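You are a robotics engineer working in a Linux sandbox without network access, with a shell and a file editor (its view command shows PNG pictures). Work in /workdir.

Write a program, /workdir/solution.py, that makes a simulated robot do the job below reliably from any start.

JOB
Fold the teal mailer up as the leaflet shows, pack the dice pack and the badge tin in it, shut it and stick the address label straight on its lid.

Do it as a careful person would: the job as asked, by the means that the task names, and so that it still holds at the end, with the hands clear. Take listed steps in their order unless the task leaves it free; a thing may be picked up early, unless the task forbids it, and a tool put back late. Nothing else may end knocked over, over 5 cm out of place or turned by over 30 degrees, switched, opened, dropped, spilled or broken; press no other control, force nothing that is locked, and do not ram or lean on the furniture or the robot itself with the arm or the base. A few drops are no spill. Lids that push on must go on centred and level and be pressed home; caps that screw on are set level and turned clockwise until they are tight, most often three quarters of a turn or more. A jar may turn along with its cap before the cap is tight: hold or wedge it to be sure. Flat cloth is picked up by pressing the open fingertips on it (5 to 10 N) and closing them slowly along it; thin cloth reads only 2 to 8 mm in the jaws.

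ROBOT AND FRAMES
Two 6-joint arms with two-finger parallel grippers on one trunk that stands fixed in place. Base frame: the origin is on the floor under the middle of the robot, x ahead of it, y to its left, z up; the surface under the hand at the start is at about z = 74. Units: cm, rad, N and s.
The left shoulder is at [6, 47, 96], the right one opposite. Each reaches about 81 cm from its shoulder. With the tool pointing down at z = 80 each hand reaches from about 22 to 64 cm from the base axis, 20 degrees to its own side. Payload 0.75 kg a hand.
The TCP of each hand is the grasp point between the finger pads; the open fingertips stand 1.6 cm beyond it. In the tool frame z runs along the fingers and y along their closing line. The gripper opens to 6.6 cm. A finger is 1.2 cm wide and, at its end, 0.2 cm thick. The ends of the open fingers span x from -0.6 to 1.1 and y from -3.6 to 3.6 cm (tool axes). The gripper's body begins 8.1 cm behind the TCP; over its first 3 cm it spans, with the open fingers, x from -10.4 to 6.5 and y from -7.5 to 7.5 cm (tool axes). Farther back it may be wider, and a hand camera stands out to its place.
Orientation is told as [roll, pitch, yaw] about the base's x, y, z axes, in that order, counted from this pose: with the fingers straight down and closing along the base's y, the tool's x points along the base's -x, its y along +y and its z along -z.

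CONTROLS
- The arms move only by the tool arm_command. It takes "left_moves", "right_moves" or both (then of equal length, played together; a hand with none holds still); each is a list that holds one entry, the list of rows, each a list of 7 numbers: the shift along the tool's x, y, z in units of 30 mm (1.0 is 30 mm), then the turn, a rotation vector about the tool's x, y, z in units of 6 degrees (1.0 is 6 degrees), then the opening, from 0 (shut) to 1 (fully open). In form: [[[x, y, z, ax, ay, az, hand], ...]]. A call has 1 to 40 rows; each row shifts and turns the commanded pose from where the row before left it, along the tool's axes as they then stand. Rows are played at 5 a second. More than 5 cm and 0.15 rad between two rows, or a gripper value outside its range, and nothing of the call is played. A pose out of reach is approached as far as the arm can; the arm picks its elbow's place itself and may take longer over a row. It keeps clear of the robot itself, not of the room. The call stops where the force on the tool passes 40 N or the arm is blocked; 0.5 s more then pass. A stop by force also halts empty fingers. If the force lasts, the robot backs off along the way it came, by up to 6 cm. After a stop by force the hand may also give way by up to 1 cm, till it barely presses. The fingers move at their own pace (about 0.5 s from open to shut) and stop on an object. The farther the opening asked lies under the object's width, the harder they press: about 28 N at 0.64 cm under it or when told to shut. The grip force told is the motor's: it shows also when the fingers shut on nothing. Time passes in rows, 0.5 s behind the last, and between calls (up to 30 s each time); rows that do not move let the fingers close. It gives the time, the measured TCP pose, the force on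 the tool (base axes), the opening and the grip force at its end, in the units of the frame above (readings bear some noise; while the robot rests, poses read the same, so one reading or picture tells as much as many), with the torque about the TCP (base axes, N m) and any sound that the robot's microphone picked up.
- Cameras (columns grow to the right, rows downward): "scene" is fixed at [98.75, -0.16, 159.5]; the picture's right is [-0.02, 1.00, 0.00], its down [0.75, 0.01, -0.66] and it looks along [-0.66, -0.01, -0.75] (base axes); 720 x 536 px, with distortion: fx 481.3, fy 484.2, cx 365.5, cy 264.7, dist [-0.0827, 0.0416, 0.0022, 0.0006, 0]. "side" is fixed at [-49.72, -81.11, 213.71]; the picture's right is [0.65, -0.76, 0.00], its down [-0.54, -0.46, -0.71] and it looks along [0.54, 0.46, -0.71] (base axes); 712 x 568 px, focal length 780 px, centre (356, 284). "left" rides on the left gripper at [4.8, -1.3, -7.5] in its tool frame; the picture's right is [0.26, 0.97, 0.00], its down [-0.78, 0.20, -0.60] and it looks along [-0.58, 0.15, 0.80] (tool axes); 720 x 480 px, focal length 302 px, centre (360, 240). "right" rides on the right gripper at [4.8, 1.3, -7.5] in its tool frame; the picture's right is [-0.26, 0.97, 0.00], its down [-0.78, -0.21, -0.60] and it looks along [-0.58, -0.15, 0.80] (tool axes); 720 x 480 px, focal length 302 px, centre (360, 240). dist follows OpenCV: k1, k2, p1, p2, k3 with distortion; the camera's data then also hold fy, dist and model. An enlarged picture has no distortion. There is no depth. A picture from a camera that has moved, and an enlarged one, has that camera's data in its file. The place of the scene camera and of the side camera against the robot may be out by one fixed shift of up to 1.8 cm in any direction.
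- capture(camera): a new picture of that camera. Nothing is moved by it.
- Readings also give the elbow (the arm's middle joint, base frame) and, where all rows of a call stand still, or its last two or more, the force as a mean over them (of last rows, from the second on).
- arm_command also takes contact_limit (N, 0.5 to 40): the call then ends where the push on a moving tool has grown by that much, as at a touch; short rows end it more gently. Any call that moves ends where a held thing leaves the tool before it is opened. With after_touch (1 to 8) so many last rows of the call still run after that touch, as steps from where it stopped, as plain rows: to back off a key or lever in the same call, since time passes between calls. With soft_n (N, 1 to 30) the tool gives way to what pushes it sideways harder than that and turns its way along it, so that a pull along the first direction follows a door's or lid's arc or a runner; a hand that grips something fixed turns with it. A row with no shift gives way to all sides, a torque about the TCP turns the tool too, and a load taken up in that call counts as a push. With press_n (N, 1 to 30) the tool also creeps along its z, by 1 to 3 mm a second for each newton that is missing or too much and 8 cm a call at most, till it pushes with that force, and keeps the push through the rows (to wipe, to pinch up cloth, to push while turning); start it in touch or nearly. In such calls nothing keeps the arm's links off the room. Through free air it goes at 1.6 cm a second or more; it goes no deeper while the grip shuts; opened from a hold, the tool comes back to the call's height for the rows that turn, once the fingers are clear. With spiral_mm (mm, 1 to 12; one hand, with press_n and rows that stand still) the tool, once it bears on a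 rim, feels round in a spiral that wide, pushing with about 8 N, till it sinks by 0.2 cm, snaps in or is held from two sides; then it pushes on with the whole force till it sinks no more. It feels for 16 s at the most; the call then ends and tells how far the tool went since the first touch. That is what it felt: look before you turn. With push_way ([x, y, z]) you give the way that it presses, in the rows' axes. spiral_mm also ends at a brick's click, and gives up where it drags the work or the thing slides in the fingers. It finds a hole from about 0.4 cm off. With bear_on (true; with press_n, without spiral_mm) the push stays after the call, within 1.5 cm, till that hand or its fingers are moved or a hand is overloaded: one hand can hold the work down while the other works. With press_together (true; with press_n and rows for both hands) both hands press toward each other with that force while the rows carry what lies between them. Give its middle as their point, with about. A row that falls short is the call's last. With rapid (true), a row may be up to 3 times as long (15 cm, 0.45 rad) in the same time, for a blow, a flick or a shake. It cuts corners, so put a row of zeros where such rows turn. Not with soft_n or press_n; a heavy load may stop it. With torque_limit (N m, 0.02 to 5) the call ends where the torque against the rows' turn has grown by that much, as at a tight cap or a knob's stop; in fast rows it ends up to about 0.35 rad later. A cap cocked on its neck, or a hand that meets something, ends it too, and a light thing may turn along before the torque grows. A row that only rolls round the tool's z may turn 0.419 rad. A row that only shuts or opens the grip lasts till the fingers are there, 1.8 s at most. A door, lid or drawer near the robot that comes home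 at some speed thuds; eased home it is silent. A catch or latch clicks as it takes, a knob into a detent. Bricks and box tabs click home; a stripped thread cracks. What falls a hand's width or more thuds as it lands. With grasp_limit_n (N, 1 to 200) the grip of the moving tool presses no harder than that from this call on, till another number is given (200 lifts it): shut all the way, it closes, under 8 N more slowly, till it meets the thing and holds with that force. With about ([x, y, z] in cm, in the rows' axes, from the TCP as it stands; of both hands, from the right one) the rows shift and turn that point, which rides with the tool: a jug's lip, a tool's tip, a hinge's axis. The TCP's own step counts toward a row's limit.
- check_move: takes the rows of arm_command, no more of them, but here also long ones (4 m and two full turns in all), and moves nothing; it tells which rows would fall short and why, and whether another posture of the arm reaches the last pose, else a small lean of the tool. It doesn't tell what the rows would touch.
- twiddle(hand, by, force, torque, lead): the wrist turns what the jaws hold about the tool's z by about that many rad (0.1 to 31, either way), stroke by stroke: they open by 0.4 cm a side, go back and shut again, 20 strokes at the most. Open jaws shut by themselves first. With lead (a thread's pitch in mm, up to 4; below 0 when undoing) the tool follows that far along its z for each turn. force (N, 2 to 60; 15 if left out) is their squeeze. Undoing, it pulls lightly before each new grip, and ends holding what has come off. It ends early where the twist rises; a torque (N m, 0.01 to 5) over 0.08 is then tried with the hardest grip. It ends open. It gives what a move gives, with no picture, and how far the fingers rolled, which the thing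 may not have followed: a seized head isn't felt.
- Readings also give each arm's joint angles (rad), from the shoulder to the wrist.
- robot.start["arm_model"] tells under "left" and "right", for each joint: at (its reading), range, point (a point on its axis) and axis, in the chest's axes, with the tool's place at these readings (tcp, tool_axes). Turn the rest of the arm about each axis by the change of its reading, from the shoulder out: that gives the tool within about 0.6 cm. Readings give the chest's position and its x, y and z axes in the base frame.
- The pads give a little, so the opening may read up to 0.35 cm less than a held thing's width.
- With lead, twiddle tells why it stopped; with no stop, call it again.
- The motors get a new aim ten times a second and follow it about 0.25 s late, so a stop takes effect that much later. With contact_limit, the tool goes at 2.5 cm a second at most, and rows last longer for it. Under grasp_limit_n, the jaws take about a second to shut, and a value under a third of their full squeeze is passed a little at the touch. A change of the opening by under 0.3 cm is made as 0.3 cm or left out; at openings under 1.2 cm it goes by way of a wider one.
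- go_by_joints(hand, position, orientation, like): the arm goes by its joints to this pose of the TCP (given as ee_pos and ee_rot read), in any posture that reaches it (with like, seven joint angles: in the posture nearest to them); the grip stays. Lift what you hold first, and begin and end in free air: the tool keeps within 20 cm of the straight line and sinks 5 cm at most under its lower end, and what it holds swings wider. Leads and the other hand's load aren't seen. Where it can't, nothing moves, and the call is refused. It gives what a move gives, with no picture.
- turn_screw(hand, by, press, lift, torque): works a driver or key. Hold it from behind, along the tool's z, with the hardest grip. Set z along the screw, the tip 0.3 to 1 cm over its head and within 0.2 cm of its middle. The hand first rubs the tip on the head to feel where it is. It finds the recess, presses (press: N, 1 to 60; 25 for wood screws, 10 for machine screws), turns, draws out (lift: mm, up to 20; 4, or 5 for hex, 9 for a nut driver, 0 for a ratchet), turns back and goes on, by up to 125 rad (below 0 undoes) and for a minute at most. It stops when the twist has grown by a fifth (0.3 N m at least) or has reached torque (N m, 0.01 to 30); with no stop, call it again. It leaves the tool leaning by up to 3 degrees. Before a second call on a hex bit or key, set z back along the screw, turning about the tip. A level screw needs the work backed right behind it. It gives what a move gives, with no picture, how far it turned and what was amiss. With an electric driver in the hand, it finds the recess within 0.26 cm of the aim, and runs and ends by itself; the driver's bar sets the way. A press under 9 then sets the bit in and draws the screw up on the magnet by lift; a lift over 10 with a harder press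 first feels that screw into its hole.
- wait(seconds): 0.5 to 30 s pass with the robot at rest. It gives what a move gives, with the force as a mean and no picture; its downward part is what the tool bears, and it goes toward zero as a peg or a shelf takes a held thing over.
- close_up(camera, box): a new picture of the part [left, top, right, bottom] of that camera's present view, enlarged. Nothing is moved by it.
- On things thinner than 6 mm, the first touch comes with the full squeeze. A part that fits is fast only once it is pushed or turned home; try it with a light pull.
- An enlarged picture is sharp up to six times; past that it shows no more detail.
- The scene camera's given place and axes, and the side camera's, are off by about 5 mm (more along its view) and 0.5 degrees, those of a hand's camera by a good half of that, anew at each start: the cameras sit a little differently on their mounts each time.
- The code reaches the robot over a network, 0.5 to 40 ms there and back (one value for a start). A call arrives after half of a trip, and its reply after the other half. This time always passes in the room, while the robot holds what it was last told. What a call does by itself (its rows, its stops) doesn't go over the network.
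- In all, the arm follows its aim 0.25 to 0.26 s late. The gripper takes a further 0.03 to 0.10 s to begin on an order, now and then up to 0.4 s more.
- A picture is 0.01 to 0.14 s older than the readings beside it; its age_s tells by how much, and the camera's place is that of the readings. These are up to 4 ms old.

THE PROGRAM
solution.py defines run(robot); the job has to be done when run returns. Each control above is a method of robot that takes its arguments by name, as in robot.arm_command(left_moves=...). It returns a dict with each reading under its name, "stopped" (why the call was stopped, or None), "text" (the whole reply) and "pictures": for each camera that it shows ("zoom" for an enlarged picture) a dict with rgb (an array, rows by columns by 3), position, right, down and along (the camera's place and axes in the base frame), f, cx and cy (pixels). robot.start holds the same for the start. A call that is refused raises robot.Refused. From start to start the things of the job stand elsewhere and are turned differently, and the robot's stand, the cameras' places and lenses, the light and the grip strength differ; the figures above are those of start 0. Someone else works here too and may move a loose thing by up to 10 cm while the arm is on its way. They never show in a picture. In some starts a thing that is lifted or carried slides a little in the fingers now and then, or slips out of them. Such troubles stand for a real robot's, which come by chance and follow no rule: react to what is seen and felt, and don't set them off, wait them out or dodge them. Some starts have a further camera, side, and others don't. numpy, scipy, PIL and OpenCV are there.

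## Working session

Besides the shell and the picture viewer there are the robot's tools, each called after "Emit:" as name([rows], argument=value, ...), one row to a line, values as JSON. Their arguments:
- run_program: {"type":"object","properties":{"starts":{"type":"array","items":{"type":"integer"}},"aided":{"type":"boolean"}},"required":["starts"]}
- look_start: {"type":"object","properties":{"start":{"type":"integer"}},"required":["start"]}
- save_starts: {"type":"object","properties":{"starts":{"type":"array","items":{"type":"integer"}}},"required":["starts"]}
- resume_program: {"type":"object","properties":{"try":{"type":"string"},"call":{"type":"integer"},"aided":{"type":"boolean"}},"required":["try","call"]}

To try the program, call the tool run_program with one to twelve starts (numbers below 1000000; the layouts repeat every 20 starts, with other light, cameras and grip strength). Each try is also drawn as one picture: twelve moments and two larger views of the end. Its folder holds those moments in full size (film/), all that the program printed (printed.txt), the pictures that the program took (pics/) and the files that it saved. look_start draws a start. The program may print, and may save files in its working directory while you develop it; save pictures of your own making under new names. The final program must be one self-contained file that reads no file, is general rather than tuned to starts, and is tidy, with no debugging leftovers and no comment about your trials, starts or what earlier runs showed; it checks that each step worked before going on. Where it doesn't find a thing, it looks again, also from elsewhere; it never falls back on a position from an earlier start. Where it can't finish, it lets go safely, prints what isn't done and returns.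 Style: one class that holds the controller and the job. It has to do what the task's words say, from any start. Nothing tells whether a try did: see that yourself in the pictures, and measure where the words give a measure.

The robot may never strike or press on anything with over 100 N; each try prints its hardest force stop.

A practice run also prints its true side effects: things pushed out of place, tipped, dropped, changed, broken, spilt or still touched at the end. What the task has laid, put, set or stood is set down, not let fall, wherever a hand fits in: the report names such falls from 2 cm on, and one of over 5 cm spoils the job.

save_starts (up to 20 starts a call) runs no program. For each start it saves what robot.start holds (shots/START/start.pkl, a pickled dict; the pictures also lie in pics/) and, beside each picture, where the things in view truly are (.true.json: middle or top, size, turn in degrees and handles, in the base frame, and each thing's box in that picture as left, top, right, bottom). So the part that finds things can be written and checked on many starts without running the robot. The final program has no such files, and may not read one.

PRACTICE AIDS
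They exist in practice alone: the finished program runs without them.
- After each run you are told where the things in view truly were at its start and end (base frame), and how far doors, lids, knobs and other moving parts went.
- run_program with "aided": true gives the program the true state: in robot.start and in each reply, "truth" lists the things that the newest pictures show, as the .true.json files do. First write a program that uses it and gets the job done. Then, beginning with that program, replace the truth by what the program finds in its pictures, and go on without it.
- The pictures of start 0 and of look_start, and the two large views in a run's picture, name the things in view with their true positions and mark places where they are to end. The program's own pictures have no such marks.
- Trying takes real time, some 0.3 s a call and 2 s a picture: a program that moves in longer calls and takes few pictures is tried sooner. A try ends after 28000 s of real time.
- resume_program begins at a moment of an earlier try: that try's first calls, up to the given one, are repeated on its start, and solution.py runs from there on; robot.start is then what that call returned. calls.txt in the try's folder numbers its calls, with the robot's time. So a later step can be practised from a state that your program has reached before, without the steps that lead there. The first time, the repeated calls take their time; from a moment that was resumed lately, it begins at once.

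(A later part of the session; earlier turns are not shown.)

```bash
cd /workdir; ls; wc -l src/*
```

```text
cal.pkl
dev
fit0.py
fit1.py
fit2.py
geo.py
pics
rect.py
runs
shots
solution.py
src
start0
t.py
v
  346 src/a_base.py
  221 src/b_motion.py
  260 src/c_vision.py
  698 src/d_job.py
 1525 total
```

```bash
cd /workdir; cat src/a_base.py src/b_motion.py
```

```text
"""Folds the teal mailer, packs the dice pack and the badge tin, shuts it and labels its lid.

The work is laid out in the mailer's frame: X along the front wall to the robot's right, Y toward the lid,
Z up from the table (cm, degrees, N). The hand cameras first calibrate both arms on the flat blank; from then
on a hinged model of the blank is fitted to their pictures to follow the mailer and to check every fold.
"""
import re
from contextlib import suppress

import cv2
import numpy as np
from scipy.ndimage import map_coordinates
from scipy.optimize import least_squares
from scipy.spatial.transform import Rotation

LEFT, RIGHT = -1, 1
HANDS = {LEFT: 'left', RIGHT: 'right'}
UP = np.array([0, 0, 1.])
DOWN = np.diag([-1., 1, -1])
TABLE = 74.
SQUARE = -np.pi / 2

SHOULDERS = {side: np.array([6., -47 * side, 96]) for side in HANDS}
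UPPER_ARM, FOREARM, ELBOW_OFFSET = np.hypot(30, 6), 30., np.arctan2(6, 30)
FLANGE = np.array([[0, 0, 1.], [0, 1, 0], [-1, 0, 0]])
Q_LOW = np.array([-3., -1.78, .52, -3, -1.8, -3])
Q_HIGH = np.array([3., 1.18, 3.07, 3, 2.16, 3])
STIFFNESS = np.array([43, 265, 227, 10, 37, 10.])
SAG = np.array([0, .0028, .0016, .013, 0, 0])
FRICTION = np.array([.0023, .0025, .001, .0033, .0033, .002])
LOAD_FRICTION = np.array([0, .00145, .0017, 0, 0, 0])
TIP, SPAN = np.array([.31, 0, 1.6]), 6.6
HAND_CORNERS = np.array([(x, y * side, z) for side in HANDS for x, y, z in
                         ((-10.4, 2.3, -8.1), (6.5, 2.8, -7.4), (0, 7.7, -8.1), (-2.4, 5.6, -5.1), (2.3, 5.6, -5.1))])
PLATFORM, LEAFLET = (18, 83.3), np.array([63, -7, 91.])
FOCAL, CENTRE = 302.1, np.array([359.5, 239.5])

# Calibration of one arm: six joint offsets, a shift of its base, a shift and a turn of its camera.
CAL_MEAN = np.r_[np.radians([1, 0, 0, -3.5, 1, 0]), np.zeros(9)]
CAL_SPREAD = np.r_[np.radians([1.5, .7, .7, 3, 1.2, 2]), [.5] * 3, [.25] * 3, [.006] * 3]


def vec(*values):
    return np.array(values, float)


def unit(v):
    return np.asarray(v, float) / np.linalg.norm(v)


def turn(rotvec):
    return cv2.Rodrigues(np.asarray(rotvec, float))[0]


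def turn_vector(R):
    return Rotation.from_matrix(R).as_rotvec()


def rx(degrees):
    return turn([np.radians(degrees), 0, 0])


def ry(degrees):
    return turn([0, np.radians(degrees), 0])


def rz(degrees):
    return turn([0, 0, np.radians(degrees)])


def lean(side, inward, back=0, roll=0):
    """Tool axes: the tip leans inward and toward the lid; at roll 0 the jaws close along X."""
    return ry(side * inward) @ rx(back) @ rz(90 - side * roll) @ DOWN


def tilt(side, by, azimuth, roll=0):
    """Tool axes: the tip leans by an angle toward an azimuth counted from inward toward the lid."""
    a = np.radians(azimuth)
    return turn(np.radians(by) * vec(np.sin(a), side * np.cos(a), 0)) @ rz(90 - side * roll) @ DOWN


def lower(R):
    """Which finger's tip is the lower one."""
    return -np.sign(R[2, 1])


def fingertip(opening, finger):
    return TIP + [0, finger * (opening * SPAN / 2 + .1), 0]


def key(at=None, R=None, jaw=None, rows=1, push=None, finger=None):
    """A waypoint of a fingertip (finger 0: midway between both); what is left out stays as it is."""
    given = dict(at=at, R=R, jaw=jaw, rows=rows, push=push, finger=finger)
    return {name: np.array(value, float) if name == 'at' else value for name, value in given.items() if value is not None}


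def arm_chain(side, q):
    """TCP, tool axes, and the joints' axes and places in the base frame."""
    shoulder = SHOULDERS[side]
    waist = turn([0, 0, side * q[0]])
    upper = waist @ turn([0, q[1], 0])
    fore = upper @ turn([0, q[2] - np.pi / 2, 0])
    rolled = fore @ turn([side * q[3], 0, 0])
    hand = rolled @ turn([0, q[4], 0])
    elbow = shoulder + upper @ [6, 0, 30]
    wrist = elbow + fore[:, 0] * FOREARM
    axes = np.array([side * UP, waist[:, 1], waist[:, 1], side * fore[:, 0], rolled[:, 1], side * hand[:, 0]])
    places = np.array([shoulder, shoulder, elbow, wrist, wrist, wrist])
    return wrist + hand[:, 0] * 20, hand @ turn([side * q[5], 0, 0]) @ FLANGE, axes, places


def arm_joints(side, tcp, R):
    """Joint angles for a TCP pose; beyond its reach the arm is stretched toward it."""
    w = tcp - 20 * R[:, 2] - SHOULDERS[side]
    cosine = np.clip((w @ w - UPPER_ARM ** 2 - FOREARM ** 2) / (2 * UPPER_ARM * FOREARM), -1, 1)
    heading, bend = np.arctan2(w[1], w[0]), np.arccos(cosine)
    rise = np.arctan2(np.hypot(w[0], w[1]), w[2]) - np.arctan2(FOREARM * np.sin(bend), UPPER_ARM + FOREARM * cosine)
    M = (turn([0, 0, heading]) @ turn([0, rise + bend - np.pi / 2, 0])).T @ R @ FLANGE.T
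    return vec(side * heading, rise - ELBOW_OFFSET, bend + ELBOW_OFFSET, side * np.arctan2(M[1, 0], -M[2, 0]),
               np.arccos(np.clip(M[0, 0], -1, 1)), side * np.arctan2(M[0, 1], M[0, 2]))


def gravity_torque(side, q):
    tcp, R, axes, places = arm_chain(side, q)
    masses = [((places[1] + places[2]) / 2, .8, 2), ((places[2] + places[3]) / 2, .9, 3),
              (tcp - R[:, 2] * 11 - R[:, 0] * 2.5, .9, 6)]
    return sum((np.cross(axes, at - places) @ -UP) * .098 * kg * (np.arange(6) < joints) for at, kg, joints in masses)


def blank_panels():
    """The flat blank: name -> (parent, point on the crease, crease axis, outline counter-clockwise)."""
    def mirrored(half):
        return half + [(-x, y) for x, y in half[::-1]]

    def flipped(half):
        return [(x, -y) for x, y in half[::-1]]

    panels = {
        'base': (None, None, None, mirrored([(9.33, -5.4), (9.33, 5.4)])),
        'front': ('base', (0, -5.4), (-1, 0, 0), mirrored([(.5, -10.4), (1, -11.28), (9, -11.28), (9, -5.4)])),
        'back': ('base', (0, 5.4), (1, 0, 0), mirrored([(9, 5.4), (9, 11.29)])),
        'lid': ('back', (0, 11.29), (1, 0, 0), mirrored([(8.22, 11.29), (8.22, 21.73)])),
        'tuck': ('lid', (0, 21.73), (1, 0, 0), mirrored([(7.67, 21.73), (7.67, 25), (7.4, 26), (6.67, 26.73), (5.67, 27)]))}
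    ear = [(9, 5.74), (13.45, 5.74), (13.9, 6.1), (13.9, 9.5), (11.3, 10.95), (9, 11.05)]
    tabbed = [(21.57, 1.9), (21.92, 2), (21.92, 3.75), (21.57, 3.85), (21.57, 4.8), (15.92, 5.06)]
    wing = [(8.22, 11.4), (9.32, 11.87), (10.44, 12.56), (11.9, 14.11), (13.14, 16.02), (13.14, 19.3), (8.22, 21.06)]
    for side, hand in HANDS.items():
        for name, parent, crease, outline in (
                ('front ear', 'front', 9, flipped(ear)), ('back ear', 'back', 9, ear), ('wing', 'lid', 8.22, wing),
                ('outer wall', 'base', 9.33, [(9.33, -5.51), (15.23, -5.51), (15.23, 5.51), (9.33, 5.51)]),
                ('wall top', hand + ' outer wall', 15.23, [(15.23, -5.08), (15.92, -5.08), (15.92, 5.08), (15.23, 5.08)]),
                ('inner wall', hand + ' wall top', 15.92, flipped(tabbed) + tabbed)):
            panels[f'{hand} {name}'] = (parent, (side * crease, 0), (0, -side, 0), [(side * x, y) for x, y in outline][::side])
    return panels


PANELS = blank_panels()
NAMES = list(PANELS)
CARD = .3


def panel_frames(folds):
    """Turn and shift of every panel from its place in the flat blank, for crease angles by name."""
    turns, shifts = [np.eye(3)], [np.zeros(3)]
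    for name in NAMES[1:]:
        parent, point, axis, _ = PANELS[name]
        R, t = turns[NAMES.index(parent)], shifts[NAMES.index(parent)]
        Q, p = turn(np.radians(folds.get(name, 0)) * vec(*axis)), vec(*point, CARD / 2)
        turns.append(R @ Q)
        shifts.append(t + R @ (p - Q @ p))
    return np.array(turns), np.array(shifts)


def on_panel(folds, name, x, y, z=CARD / 2):
    """Where a point of the flat blank lies under the given folds, and how its panel is turned."""
    turns, shifts = panel_frames(folds)
    i = NAMES.index(name)
    return shifts[i] + turns[i] @ [x, y, z], turns[i]


def blank_chart():
    """A picture of the flat blank, 20 px per cm, that holds each panel's number and -1 beside the card."""
    chart = np.full((1200, 1200), -1, np.int32)
    for i, name in enumerate(NAMES):
        cv2.fillPoly(chart, [np.round((np.array(PANELS[name][3]) + 30) * 20).astype(np.int32)], i)
    return chart


CHART = blank_chart()


def panel_at(points):
    cell = np.clip(np.round((points[..., :2] + 30) * 20), 0, 1199).astype(int)
    return CHART[cell[..., 1], cell[..., 0]]


def rim_points(outline, gap):
    """Points along a counter-clockwise outline, and the outward normals there."""
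    points, normals = [], []
    for a, b in zip(np.array(outline, float), np.roll(outline, -1, 0)):
        count = int(np.linalg.norm(b - a) / gap)
        for u in (np.arange(count) + .5) / max(count, 1):
            points.append([*(a + (b - a) * u), 0])
            normals.append(unit([b[1] - a[1], a[0] - b[0], 0]))
    return np.array(points), np.array(normals)


def blank_rims():
    rims = [rim_points(PANELS[name][3], .5) for name in NAMES]
    points, normals = (np.vstack(part) for part in zip(*rims))
    panel = np.concatenate([np.full(len(rim[0]), i) for i, rim in enumerate(rims)])
    return points, normals, panel, panel_at(points + normals * .1) < 0


RIM, RIM_NORMAL, RIM_PANEL, RIM_CUT = blank_rims()


def finger_rims():
    """Points on the outline of the open fingers as a hand camera sees them, and the outline's direction."""
    points, directions = [], []
    for finger in (1, -1):
        a, b, c = vec(-.176, 3.338, 1.588), vec(.803, 3.338, 1.588), vec(.803, 3.612, 1.588)
        for start, end, steps in ((a, b, np.linspace(.2, .8, 8)), (a + [-1.05, .282, -3], a, np.linspace(0, .9, 10)),
                                  (c, c + [.538, .975, -2.5], np.linspace(.12, 1, 10))):
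            points += [(start + (end - start) * u) * [1, finger, 1] for u in steps]
            directions += [unit(end - start) * [finger, 1, finger]] * len(steps)
    return np.array(points), np.array(directions)


FINGER_RIM, FINGER_WAY = finger_rims()
GRID = np.mgrid[8:720:16, 8:480:16].reshape(2, -1).T.astype(float)


def project(points, eye, axes):
    """Pixels and depths of points for a hand camera."""
    d = (points - eye) @ axes
    depth = np.maximum(d[..., 2], .5)
    return d[..., :2] / depth[..., None] * FOCAL + CENTRE, depth


def rays(pixels, axes):
    return np.c_[(pixels - CENTRE) / FOCAL, np.ones(len(pixels))] @ axes.T


def across(pixels, ahead):
    """Unit normals of the picture lines from pixels to ahead."""
    t = ahead - pixels
    return np.c_[-t[:, 1], t[:, 0]] / (np.linalg.norm(t, axis=1)[:, None] + 1e-9)


def sample(image, pixels, outside=0.):
    return map_coordinates(image, [pixels[..., 1], pixels[..., 0]], order=1, cval=outside)


def find_edges(image, pixels, normals, reach, hidden):
    """Looks along each normal, reach pixels either way, for the best fall in the image: its place and size."""
    step = np.maximum(reach / 16, .4)[:, None]
    offsets, half = step * np.arange(-16, 17), np.maximum(step, 1.2)

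    def along(image, offsets, outside=0.):
        return sample(image, pixels[:, None] + normals[:, None] * offsets[..., None], outside)

    fall = np.clip(along(image, offsets - half) - along(image, offsets + half), 0, None)
    fall *= (along(hidden, offsets, 1.) < .1) & (np.abs(offsets) <= np.maximum(reach, 2.5)[:, None])
    best = (fall * (1 - .02 * np.abs(np.arange(-16, 17)))).argmax(1)
    weight = fall * (np.abs(offsets - offsets[np.arange(len(best)), best, None]) <= 1.7 * half)
    shift = (weight * offsets).sum(1) / (weight.sum(1) + 1e-9)
    return pixels + normals * shift[:, None], fall.max(1)


def box_frame(pose):
    return vec(pose[0], pose[1], TABLE), turn([0, 0, pose[2]])


def soften(residuals, scale):
    """Residuals whose squares grow only slowly past the scale, so that stray edges count for little."""
    return np.sign(residuals) * scale * np.sqrt(np.log1p((residuals / scale) ** 2))


def prism(outline, low, high):
    return np.array([(x, y, z) for x, y in outline for z in (low, high)], float)


def oblong(length, width):
    return [(x * length / 2, y * width / 2) for x in (-1, 1) for y in (-1, 1)]


DICE, TIN, LABEL = 'dice pack', 'badge tin', 'address label'
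FEEDER_TOP, LID_TOP = 7.5, 6.1
SHAPES = {DICE: prism(oblong(5.4, 3.7), 0, 1.8),
          TIN: prism([(2.35 * np.cos(a), 2.35 * np.sin(a)) for a in np.arange(20) * np.pi / 10], .7, 1.7),
          LABEL: prism(oblong(8, 7), 0, 0)}


def colour_masks(image, name):
    """Where a picture has a thing's colour, from loose to strict."""
    red, green, blue = image.transpose(2, 0, 1)
    if name == DICE:
        return [(np.minimum(red, blue) - green) / (image.max(2) + 25) > level for level in (.04, .09)]
    if name == TIN:
        return [(np.minimum(red, 1.25 * green) - blue) / (red + 25) > level for level in (.45, .52, .6)]
    return [blue > level for level in (90, 120, 150, 180, 205, 230)]


# Places on the table for the stages of the work, and the hand poses (tip, tilt, azimuth, roll) for calibrating.
FOR_LID, FOR_BACK, FOR_FRONT, FOR_RIGHT, FOR_REST = (32, 2), (35, 2), (42, 1), (39, 9), (37.2, 2.5)
FIRST_LOOKS = (((13, 4, 17), 15, 30, 0), ((12, -2, 9), 10, 0, -60), ((13, 8, 10), 10, 60, 60),
               ((15, 4, 13), 35, 80, -10), ((12, 8, 13), 30, -50, -90))
SECOND_LOOKS = (((15, -5, 15), 40, 5, 0), ((14, 10, 8), 25, 0, 20), ((17, 14, 9), 50, -5, -30), ((12, 12, 14), 25, 10, 100))
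LOW_OUTLOOK, HIGH_OUTLOOK = ((15, -7, 16), 40), ((19, -4, 22), 58)
SEARCH = {LEFT: ((42, 36), (55, 32), (30, 32), (55, 45), (36, 48), (33, 20), (54, 20)),
          RIGHT: ((46, -42), (35, -38), (56, -38), (36, -55), (52, -54))}
LABEL_SPOT = vec(1.8, -.3, LID_TOP)
LABEL_CORNER = vec(2.9, -2.6, 0)


def beside(side, x, z):
    """A point in the plane in which the side walls are worked, x out from the middle."""
    return vec(side * x, -1, z)


def inward(side, x, z):
    return vec(-side * x, 0, z)


def on_side(side, angle, r):
    """A point r from the crease along a side wall that stands at an angle."""
    return beside(side, 9.33 + r * np.cos(np.radians(angle)), CARD / 2 + r * np.sin(np.radians(angle)))


def on_wall(end, x, angle, r):
    """A point r from the crease along the front (end -1) or back wall (end 1), and the way that folds it on."""
    cosine, sine = np.cos(np.radians(angle)), np.sin(np.radians(angle))
    return vec(x, end * (5.4 + r * cosine), CARD / 2 + r * sine), vec(0, -end * sine, cosine)


def tuck_grip(side, lid, tuck):
    """Fingertip and tool axes of a hand pinching the tuck flap from beyond its edge."""
    at, _ = on_panel({'back': 90, 'lid': lid, 'tuck': tuck}, 'tuck', side * 2.5, 23.85)
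    return at, rx(lid + tuck) @ (lean(RIGHT, 20, 0, 90) if side == RIGHT else lean(LEFT, 12, 0, -90))


def flap_grip(folds, name, x, y, yaw):
    """Fingertip and tool axes of the left hand pinching a flap by its faces."""
    at, Q = on_panel(folds, name, x, y)
    return at, Q @ rz(yaw) @ np.array([[0, 0, 1.], [1, 0, 0], [0, 1, 0]])


class MailerPacker:
    """The controller of both arms and the job."""

    def __init__(self, robot):
        self.robot, self.reading = robot, robot.start
        self.box = vec(30, 0, SQUARE)
        self.folds = dict.fromkeys(NAMES[1:], 0.)
        self.places, self.sightings, self.locked, self.clicked = {}, [], set(), False
        self.outlook = LOW_OUTLOOK
        self.cal = {side: CAL_MEAN.copy() for side in HANDS}
        self.sense = {side: np.zeros(6) for side in HANDS}
        self.finger = dict.fromkeys(HANDS, 0)
        self.sent, self.aim, self.push, self.jaw = {}, {}, {}, {}
        for side in HANDS:
            self.take_over(side)

    # Moving

    def call(self, name, **arguments):
        try:
            reply = getattr(self.robot, name)(**arguments)
        except self.robot.Refused as refusal:
            raise RuntimeError(f'{name} was refused: {refusal}') from None
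        if 'left_ee_pos' in reply:
            self.reading = reply
        self.clicked |= 'click' in reply['text']
        return reply

    def wait(self, seconds):
        self.call('wait', seconds=seconds)

    def width(self, side):
        return self.reading[HANDS[side] + '_width']

    def joints(self, side):
        return np.delete(self.reading[HANDS[side] + '_joint angles'], 2)

    def take_over(self, side):
        """Carries on from where the arm now is."""
        R = Rotation.from_euler('xyz', self.reading[HANDS[side] + '_ee_rot']).as_matrix() @ DOWN
        self.sent[side] = vec(*self.reading[HANDS[side] + '_ee_pos']), R
        self.aim[side], self.push[side] = self.joints(side), np.zeros(3)
        self.jaw[side] = float(np.clip(self.width(side) / SPAN, 0, 1))

    def true_pose(self, side, q, cal):
        tcp, R = arm_chain(side, q + cal[:6])[:2]
        return tcp + cal[6:9], R

    def tool(self, side, q):
        """TCP and tool axes in the mailer's frame."""
        tcp, R = self.true_pose(side, q, self.cal[side])
        origin, B = box_frame(self.box)
        return B.T @ (tcp - origin), B.T @ R

    def tip(self, side):
        """Where the leading fingertip has got to."""
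        tcp, R = self.tool(side, self.joints(side))
        return tcp + R @ fingertip(self.width(side) / SPAN, self.finger[side])

    def goal(self, side):
        """Where the leading fingertip was sent, and the tool's axes there."""
        tcp, R = self.tool(side, self.aim[side])
        return tcp + R @ fingertip(self.jaw[side], self.finger[side]), R

    def solve(self, side, tcp, R, near=None):
        """Joint angles for a pose in the mailer's frame; at the end of a joint's range the tool turns a little."""
        origin, B = box_frame(self.box)
        tip, R = origin + B @ (tcp + R @ TIP) - self.cal[side][6:9], B @ R
        offsets = self.cal[side][:6]
        q = arm_joints(side, tip - R @ TIP, R)
        if near is not None:
            q -= 2 * np.pi * np.round((q - offsets - near) / (2 * np.pi))

        def residuals(q):
            at, Q = arm_chain(side, q)[:2]
            return np.r_[(at + Q @ TIP - tip) * 2, turn_vector(R.T @ Q)]

        low, high = Q_LOW + offsets, Q_HIGH + offsets
        if (q < low).any() or (q > high).any():
            q = least_squares(residuals, np.clip(q, low + .01, high - .01), bounds=(low, high), max_nfev=30).x
            if np.linalg.norm(residuals(q)) > .3:
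                raise RuntimeError(f'the {HANDS[side]} hand cannot reach {np.round(tcp, 1)}')
        return q - offsets

    def trace(self, side, keys, pace):
        """Straight steps through the waypoints: joints, opening, push and the finger that pushes."""
        tcp, R = self.tool(side, self.aim[side])
        q, jaw, push, finger, steps = self.aim[side], self.jaw[side], self.push[side], self.finger[side], []
        for waypoint in keys:
            finger = waypoint.get('finger', finger)
            at = tcp + R @ fingertip(jaw, finger)
            shift = waypoint.get('at', at) - at
            spin = turn_vector(R.T @ waypoint.get('R', R))
            opens, grows = waypoint.get('jaw', jaw) - jaw, waypoint.get('push', push) - push
            count = int(np.ceil(max(np.linalg.norm(shift) / pace, np.linalg.norm(spin) / .1,
                                    np.linalg.norm(grows * [1, 1, .4]) / 2.5, waypoint['rows'])))
            for _ in range(count):
                at, R, jaw, push = at + shift / count, R @ turn(spin / count), jaw + opens / count, push + grows / count
                tcp = at - R @ fingertip(jaw, finger)
                q = self.solve(side, tcp, R, q)
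                steps.append((q, jaw, push.round(6), finger))
        return steps

    def lead(self, side, steps):
        """The poses to command, so that sag, friction and the push leave the soft joints on their steps."""
        poses = []
        for q, jaw, push, finger in steps:
            self.sense[side] = np.clip(self.sense[side] + (q - self.aim[side]) / .002, -1, 1)
            self.aim[side], self.jaw[side], self.push[side], self.finger[side] = q, jaw, push, finger
            tcp, R, axes, places = arm_chain(side, q + self.cal[side][:6])
            load = np.cross(axes, tcp + R @ fingertip(jaw, finger) - places) @ box_frame(self.box)[1] @ push / 100
            weight = gravity_torque(side, q)
            friction = (FRICTION + LOAD_FRICTION * np.abs(weight)) * self.sense[side]
            poses.append((*arm_chain(side, q - SAG * weight + friction + load / STIFFNESS)[:2], jaw))
        return poses

    def jump(self, side, tcp, R, like):
        """Commands a pose outright, so that the commanded pose is known again."""
        self.call('go_by_joints', hand=HANDS[side], position=tcp.tolist(), like=np.insert(like, 2, 0).tolist(),
                  orientation=Rotation.from_matrix(R @ DOWN).as_euler('xyz').tolist())
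        self.sent[side] = tcp, R

    def send(self, poses):
        """Commands equally many poses of one hand or both; returns those that a harmless stop left over."""
        rows, aims = {side: [] for side in poses}, []
        for i, ends in enumerate(zip(*poses.values())):
            legs = {side: (*self.sent[side], *end) for side, end in zip(poses, ends)}
            count = int(np.ceil(max(max(np.linalg.norm(to - at) / 4.8, np.linalg.norm(turn_vector(R.T @ Q)) / .14, 1)
                                    for at, R, to, Q, _ in legs.values())))
            aims += [i] * count
            for side, (at, R, to, Q, jaw) in legs.items():
                spin = turn_vector(R.T @ Q) / count
                rows[side] += [np.r_[(to - at) @ R @ turn(spin * j) / count / 3, np.degrees(spin) / 6,
                                     np.clip(jaw, 0, 1)].tolist() for j in range(count)]
                self.sent[side] = to, Q
        for first in range(0, len(aims), 40):
            reply = self.call('arm_command', **{HANDS[side] + '_moves': [rows[side][first:first + 40]] for side in rows})
            let_go = re.search(r'row (\d+) \((\w+) hand\): the held thing left', reply['stopped'] or '')
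            if let_go and self.jaw[RIGHT if let_go[2] == 'right' else LEFT] > .1:
                i = aims[min(first + int(let_go[1]), len(aims) - 1)]
                rest = {side: poses[side][i:] if side in poses else [(*self.sent[side], self.jaw[side])] * (aims[-1] + 1 - i)
                        for side in HANDS}
                for side in HANDS:
                    self.jump(side, *rest[side][0][:2], self.joints(side))
                return rest
            if reply['stopped'] or 'out of reach' in reply['text']:
                raise RuntimeError(f"the arm stopped: {reply['stopped'] or 'out of reach'}")

    def play(self, steps):
        """Plays the steps of one hand or both; raises where the arms did not follow."""
        count = max(map(len, steps.values()))
        poses = {side: self.lead(side, path + path[-1:] * (count - len(path))) for side, path in steps.items()}
        for _ in range(count + 2):
            poses = poses and self.send(poses)
        if any(np.abs(self.joints(side) - self.aim[side]).max() > .8 for side in steps):
            raise RuntimeError('an arm took another posture')

    def move(self, keys, pace=2.5):
        self.play({side: self.trace(side, waypoints, pace) for side, waypoints in keys.items()})

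    def go(self, side, *keys, pace=2.5):
        self.move({side: keys}, pace)

    def swing(self, goals):
        """Takes the hands through free air, joint by joint, to one waypoint each."""
        steps = {}
        for side, goal in goals.items():
            jaw, finger = goal.get('jaw', self.jaw[side]), goal.get('finger', 0)
            q = self.solve(side, goal['at'] - goal['R'] @ fingertip(jaw, finger), goal['R'])
            count = int(np.abs(q - self.aim[side]).max() / .07) + 1
            steps[side] = [(q, jaw, np.zeros(3), finger) for q in np.linspace(self.aim[side], q, count + 1)[1:]]
        self.play(steps)

    def squared(self):
        """Turns directions meant for a mailer that lies square to the robot into the mailer's frame."""
        return turn([0, 0, SQUARE - self.box[2]])

    def in_box(self, place):
        """Middle and axes, in the mailer's frame, of a place (x, y, turn) on the table."""
        origin, B = box_frame(self.box)
        at, R = box_frame(place)
        return B.T @ (at - origin), B.T @ R

    def holds(self, side):
        return self.push[side].any()

    def stand_by(self, *sides):
        """Brings the hands to the place from which they look at the mailer."""
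        Q = self.squared()
        (x, y, z), by = self.outlook
        self.swing({side: key(Q @ vec(side * x, y, z), Q @ lean(side, by, 3), 1) for side in sides})

    def leave(self, side, *keys):
        """Takes a hand's push off and leads it away through the waypoints."""
        self.go(side, key(push=0, rows=2), *keys)
        self.stand_by(side)

    def park(self):
        for side in HANDS:
            tcp = vec(32, -26 * side, 101)
            self.jump(side, tcp, DOWN, arm_joints(side, tcp, DOWN))
            self.take_over(side)
            self.sent[side] = tcp, DOWN

    def withdraw(self):
        """Takes every push off, opens both hands, draws them back along their fingers and parks them."""
        for side in HANDS:
            self.take_over(side)
            with suppress(RuntimeError):
                self.jump(side, self.sent[side][0] + UP * .7, self.sent[side][1], self.joints(side))
        for side, hand in HANDS.items():
            at, R = self.sent[side]
            jaw = min(1, self.jaw[side] + .2)
            clear = np.clip(TABLE + 26 - (at - R[:, 2] * 6)[2], 0, 12)
            rows = [[0, 0, 0, 0, 0, 0, jaw]] * 4 + [[0, 0, -.4, 0, 0, 0, jaw]] * 5
            rows += [[*map(float, R[2] * clear / 15), 0, 0, 0, jaw]] * 5
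            self.call('arm_command', **{hand + '_moves': [rows]})
        self.park()
```

```bash
cd /workdir; cat src/c_vision.py
```

```text
    # Seeing

    def lens(self, side, cal):
        """Place and axes of a hand's camera in its tool frame."""
        axes = np.array([[-.256 * side, .9667, 0], [-.775, -.205 * side, -.597], [-.577, -.153 * side, .802]]).T
        return vec(4.81, 1.28 * side, -7.53) + cal[9:12], turn(cal[12:15]) @ Rotation.from_matrix(axes).as_matrix()

    def camera(self, side, q, cal):
        tcp, R = self.true_pose(side, q, cal)
        eye, axes = self.lens(side, cal)
        return tcp + R @ eye, R @ axes

    def look(self, side):
        """A picture of one hand's camera, with where it is teal and where the dark robot hides the view."""
        rgb = self.call('capture', camera=HANDS[side])['pictures'][HANDS[side]]['rgb']
        return self.make_view(side, self.joints(side), rgb)

    def make_view(self, side, q, rgb):
        image = cv2.GaussianBlur(rgb.astype(np.float32), (0, 0), .6)
        cyan = (image[..., 1] + image[..., 2]) / 2
        tealness = (cyan - image[..., 0]) / (cyan + 12)
        dark = ((image.max(2) < 115) & (tealness < .25) & (tealness > -.3)).astype(np.uint8)
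        dark = cv2.morphologyEx(dark, cv2.MORPH_OPEN, np.ones((11, 11)))
        dark[[0, -1]] = dark[:, [0, -1]] = 1
        eye, axes = self.camera(side, q, self.cal[side])
        return dict(side=side, q=q, eye=eye, axes=axes, image=image, teal=np.clip((tealness - .12) / .3, 0, 1),
                    hidden=cv2.dilate(dark, np.ones((7, 7))).astype(np.float32))

    def card_frames(self, pose, folds):
        origin, B = box_frame(pose)
        turns, shifts = panel_frames(folds)
        return B @ turns, origin + shifts @ B.T

    def card_depths(self, view, pixels, turns, shifts):
        """For each pixel and panel, how far off the panel lies there; endless where it is missed."""
        eyes = np.einsum('pji,pj->pi', turns, view['eye'] - shifts)
        ways = (rays(pixels, view['axes']) @ turns).transpose(1, 0, 2)
        far = (CARD / 2 - eyes[:, 2]) / (ways[..., 2] + 1e-9)
        return np.where((panel_at(eyes + ways * far[..., None]) == np.arange(len(NAMES))) & (far > 0), far, np.inf)

    def card_edges(self, view, pose, folds, reach):
        """Seeks the card's edges that should show in a view, reach cm around where the model has them.

        Returns the edge points in the flat blank, their panels, the pixels found with their normals,
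        and for each point whether it was found.
        """
        turns, shifts = self.card_frames(pose, folds)
        eye, axes = view['eye'], view['axes']
        eyes = np.einsum('pji,pj->pi', turns, eye - shifts)
        flat = RIM + UP * CARD * (eyes[RIM_PANEL, 2:] > CARD / 2)
        R = turns[RIM_PANEL]
        points = np.einsum('nij,nj->ni', R, flat) + shifts[RIM_PANEL]
        outward = np.einsum('nij,nj->ni', R, RIM_NORMAL)
        pixels, depth = project(points, eye, axes)
        normals = across(pixels, project(points + np.cross(R[:, :, 2], outward) * .05, eye, axes)[0])
        normals *= np.sign(((project(points + outward * .05, eye, axes)[0] - pixels) * normals).sum(1))[:, None]
        to_eye = (eye - points) / np.linalg.norm(eye - points, axis=1)[:, None]

        def other_card(pixels):
            depths = self.card_depths(view, pixels, turns, shifts)
            return np.where(np.arange(len(NAMES)) != RIM_PANEL[:, None], depths, np.inf).min(1)

        cut_shows = RIM_CUT & (CARD * FOCAL / depth * (outward * to_eye).sum(1) > 2)
        beyond = np.where(RIM_CUT, 3, .45 * FOCAL / depth)[:, None]
        shows = (other_card(pixels) > depth - .4) & (cut_shows | np.isinf(other_card(pixels + beyond * normals)))
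        shows &= RIM_CUT | np.isinf(self.card_depths(view, pixels + beyond * normals, turns, shifts).min(1))
        shows &= (depth > 4) & (np.abs((R[:, :, 2] * to_eye).sum(1)) > .2) & (sample(view['hidden'], pixels, 1.) < .1)
        shows &= ~np.isin(RIM_PANEL, [NAMES.index(name) for name in self.locked if 'ear' in name or 'inner' in name])
        found, fall = find_edges(view['teal'], pixels[shows], normals[shows], reach * FOCAL / depth[shows], view['hidden'])
        return flat[shows], RIM_PANEL[shows], found, normals[shows], fall > .35

    def misfit(self, edges, frames, eye, axes):
        """How far the found edges lie from the model's, in cm."""
        flat, panel, found, normals, seen = edges
        pixels, depth = project(np.einsum('nij,nj->ni', frames[0][panel], flat) + frames[1][panel], eye, axes)
        return (((pixels - found) * normals).sum(1) * depth / FOCAL)[seen]

    def fit_card(self, views, pose, folds, free, reaches=(1.5, 1.5, .9, .5, .3, .2)):
        """Fits the mailer's pose and the free creases to the views: the pose, the folds and what was found."""
        start = x = np.r_[pose, [folds[name] for name in free]]
        spread = np.r_[2, 2, .1, [15.] * len(free)]

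        def state(x):
            return x[:3], {**folds, **dict(zip(free, x[3:]))}

        for reach in reaches:
            edges = [self.card_edges(view, *state(x), reach) for view in views]

            def residuals(x):
                frames = self.card_frames(*state(x))
                misfits = [self.misfit(e, frames, view['eye'], view['axes']) for e, view in zip(edges, views)]
                return np.r_[soften(np.concatenate(misfits), reach / 3) * 4, (x - start) / spread]

            x = least_squares(residuals, x, x_scale=spread, max_nfev=8).x
        return *state(x), np.concatenate([e[4] for e in edges])

    def outline_error(self, views, pose, folds):
        """The share of the teal, the leaflet's apart, on which the views and the model disagree."""
        frames, wrong, teal = self.card_frames(pose, folds), 0, 1
        for view in views:
            pixels = GRID[sample(view['hidden'], GRID) < .1]
            covered = np.isfinite(self.card_depths(view, pixels, *frames).min(1))
            ways = rays(pixels, view['axes'])
            ahead = view['eye'] + ways * (LEAFLET[0] - view['eye'][0]) / np.maximum(ways[:, :1], 1e-3)
            seen = (sample(view['teal'], pixels) > .5) & (covered | (np.abs(ahead - LEAFLET) > (1, 25, 17)).any(1))
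            wrong += (covered != seen).sum()
            teal += seen.sum()
        return wrong / teal

    def search_card(self, views):
        """The mailer's rough pose, wherever it may lie."""
        def error(pose):
            return self.outline_error(views, pose, self.folds)

        starts = [self.box + [x, y, a] for x in (-7, 0, 7) for y in (-8, 0, 8) for a in (-.5, 0, .5)]
        ends = []
        for pose in sorted(starts, key=error)[:3]:
            for step in (3, 3, 3, 2, 2, 1, 1, .5, .5):
                for axis in np.diag([1, 1, .05]) * step:
                    pose = min((pose, pose - axis, pose + axis), key=error)
            ends.append(pose)
        return min(ends, key=error)

    def scan_folds(self, views, scan):
        """The folds that fit the views best, with the creases in scan tried over their ranges (from, to)."""
        moved = []
        for i, name in enumerate(NAMES[1:], 1):
            if name in scan or NAMES.index(PANELS[name][0]) in moved:
                moved.append(i)

        def score(folds):
            edges = [self.card_edges(view, self.box, folds, .25) for view in views]
            found = sum((np.where(e[4], 1, -1.5) * np.isin(e[1], moved)).sum() for e in edges)
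            return found - 300 * self.outline_error(views, self.box, folds)

        ends = []
        for folds in (self.folds, {**self.folds, **{name: low for name, (low, _) in scan.items()}})[:len(scan)]:
            for name, (low, high) in scan.items():
                folds = max(({**folds, name: float(angle)} for angle in range(low, high + 1, 4)), key=score)
            ends.append(folds)
        return max(ends, key=score, default=self.folds)

    def survey(self, scan=None):
        """Looks with both hands and updates the mailer's pose and its creases.

        The creases in scan are sought over their whole range (from, to), the others near where they were.
        """
        views = [self.look(side) for side in HANDS]
        scan = scan or {}
        free = [name for name, angle in self.folds.items() if name in scan or abs(angle) > 5 and name not in self.locked]
        for lost in (False, True):
            if lost:
                self.box = self.search_card(views)
            self.box = self.fit_card(views, self.box, self.folds, [], (1.5, 1.5, .8, .4))[0]
            self.folds = self.scan_folds(views, scan)
            self.box, self.folds, found = self.fit_card(views, self.box, self.folds, free, (.8, .5, .3, .2))
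            if found.sum() > 40 and found.mean() > .6 and self.outline_error(views, self.box, self.folds) < .5:
                return
        raise RuntimeError('the mailer does not look as expected')

    def free_edges(self, view, pose):
        """The flat blank's edges in a view whose camera is not well known yet."""
        view = dict(view)
        frames = self.card_frames(pose, self.folds)
        for reach in (2.5, 2.5, 1.8, 1.2, .7, .45, .3, .2):
            edges = self.card_edges(view, pose, self.folds, reach)

            def residuals(x):
                misfit = self.misfit(edges, frames, view['eye'] + x[:3], turn(x[3:]) @ view['axes'])
                return np.r_[soften(misfit, reach / 5) * 16, x[:3] * .3, x[3:] * 3]

            x = least_squares(residuals, np.zeros(6), x_scale=[1] * 3 + [.05] * 3, max_nfev=8).x
            view['eye'], view['axes'] = view['eye'] + x[:3], turn(x[3:]) @ view['axes']
        return self.card_edges(view, pose, self.folds, .2)

    def finger_edges(self, view, reach):
        """The outline of the open fingers, which ties the camera to the fingertips."""
        lens = self.lens(view['side'], self.cal[view['side']])
        pixels = project(FINGER_RIM, *lens)[0]
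        normals = across(pixels, project(FINGER_RIM + FINGER_WAY * .01, *lens)[0])
        found, fall = find_edges(view['image'].max(2), pixels, normals, np.full(len(pixels), reach), 0 * view['hidden'])
        return found, normals * (fall > 20)[:, None]

    def fit_arms(self, sightings):
        """Fits both arms' calibration and the blank's pose in each set of views; tells how well they agree."""
        spread = np.r_[CAL_SPREAD, CAL_SPREAD, [5, 5, .2] * len(sightings)]
        poses = np.concatenate([pose for pose, _ in sightings])
        x, mean = np.r_[self.cal[LEFT], self.cal[RIGHT], poses], np.r_[CAL_MEAN, CAL_MEAN, poses]
        for reach in (16, 8, 3):
            fingers = [[self.finger_edges(view, reach) for view in views] for _, views in sightings]

            def residuals(x):
                cal, misfits = {LEFT: x[:15], RIGHT: x[15:30]}, []
                for (_, views), outlines, pose in zip(sightings, fingers, x[30:].reshape(-1, 3)):
                    frames = self.card_frames(pose, self.folds)
                    for view, (found, normals) in zip(views, outlines):
                        side = view['side']
                        misfits.append(self.misfit(view['edges'], frames, *self.camera(side, view['q'], cal[side])) * 15)
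                        misfits.append(((project(FINGER_RIM, *self.lens(side, cal[side]))[0] - found) * normals).sum(1))
                return np.r_[soften(np.concatenate(misfits), reach / 3) * .3, (x - mean) / spread]

            fit = least_squares(residuals, x, x_scale=spread, max_nfev=15)
            x = fit.x
            self.cal, self.box = {LEFT: x[:15], RIGHT: x[15:30]}, x[-3:]
        return (np.abs(fit.fun) < .3).mean()

    def calibrate(self, outlooks):
        """Looks at the flat blank from several sides and calibrates the arms on it."""
        views = []
        middle, axes = self.in_box((self.box[0], self.box[1] / 2, SQUARE))
        for (x, y, z), by, azimuth, roll in outlooks:
            self.swing({side: key(middle + axes @ vec(side * x, y, z), axes @ tilt(side, by, azimuth, roll), 1)
                        for side in HANDS})
            views += [self.look(side) for side in HANDS]
        pose = self.search_card(views[:6])
        for view in views:
            view['edges'] = self.free_edges(view, pose)
        before, sightings = self.cal, self.sightings + [(pose, views)]
        if sum(view['edges'][4].sum() for view in views) < 300 or self.fit_arms(sightings) < .7:
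            self.cal, self.box = before, pose
            raise RuntimeError('the pictures of the flat mailer do not agree')
        self.sightings = sightings
        self.stand_by(*HANDS)

    def find_thing(self, view, name, floor):
        """Fits a thing's outline to the blobs of its colour: how much of it is met, and its place."""
        eye, axes, shape = view['eye'], view['axes'], SHAPES[name] + UP * floor
        best, height = (0, None), TABLE + shape[:, 2].max()
        extent = cv2.contourArea(cv2.convexHull(shape[:, :2].astype(np.float32)))
        for mask in colour_masks(view['image'], name):
            mask = cv2.morphologyEx(mask.astype(np.uint8), cv2.MORPH_CLOSE, np.ones((3, 3)))
            for contour in cv2.findContours(mask, cv2.RETR_EXTERNAL, cv2.CHAIN_APPROX_NONE)[0]:
                pixels = contour[::max(1, len(contour) // 120), 0].astype(float)
                ways = rays(pixels, axes)
                if len(pixels) < 40 or ways[:, 2].max() > -.2:
                    continue
                flat = (eye + ways * ((height - eye[2]) / ways[:, 2:]))[:, :2].astype(np.float32)
                middle, _, angle = cv2.minAreaRect(flat)
                if not (.25 < cv2.contourArea(cv2.convexHull(flat)) / extent < 2.5 and 15 < middle[0] < 78):
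                    continue

                def misfit(place):
                    origin, B = box_frame(place)
                    corners, depth = project(origin + shape @ B.T, eye, axes)
                    corners = corners[cv2.convexHull(corners.astype(np.float32), returnPoints=False)[:, 0]]
                    normals = -across(corners, np.roll(corners, -1, 0))
                    outside = (pixels @ normals.T - (corners * normals).sum(1)).max(1) + .5
                    return outside * depth.mean() / FOCAL, cv2.arcLength(corners.astype(np.float32), True)

                for quarter in (0,) if name == TIN else (0, 90):
                    start = place = vec(*middle, np.radians(angle + quarter))
                    for scale in (.4, .12):
                        place = least_squares(lambda x: np.r_[soften(misfit(x)[0], scale), (x - start) * .05],
                                              place, x_scale=[1, 1, .3], max_nfev=10).x
                    off, around = misfit(place)
                    met = np.exp(-(off / .25) ** 2).mean() * min(1, cv2.arcLength(contour, True) / around)
                    if met > best[0]:
                        best = met, place
        return best
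```

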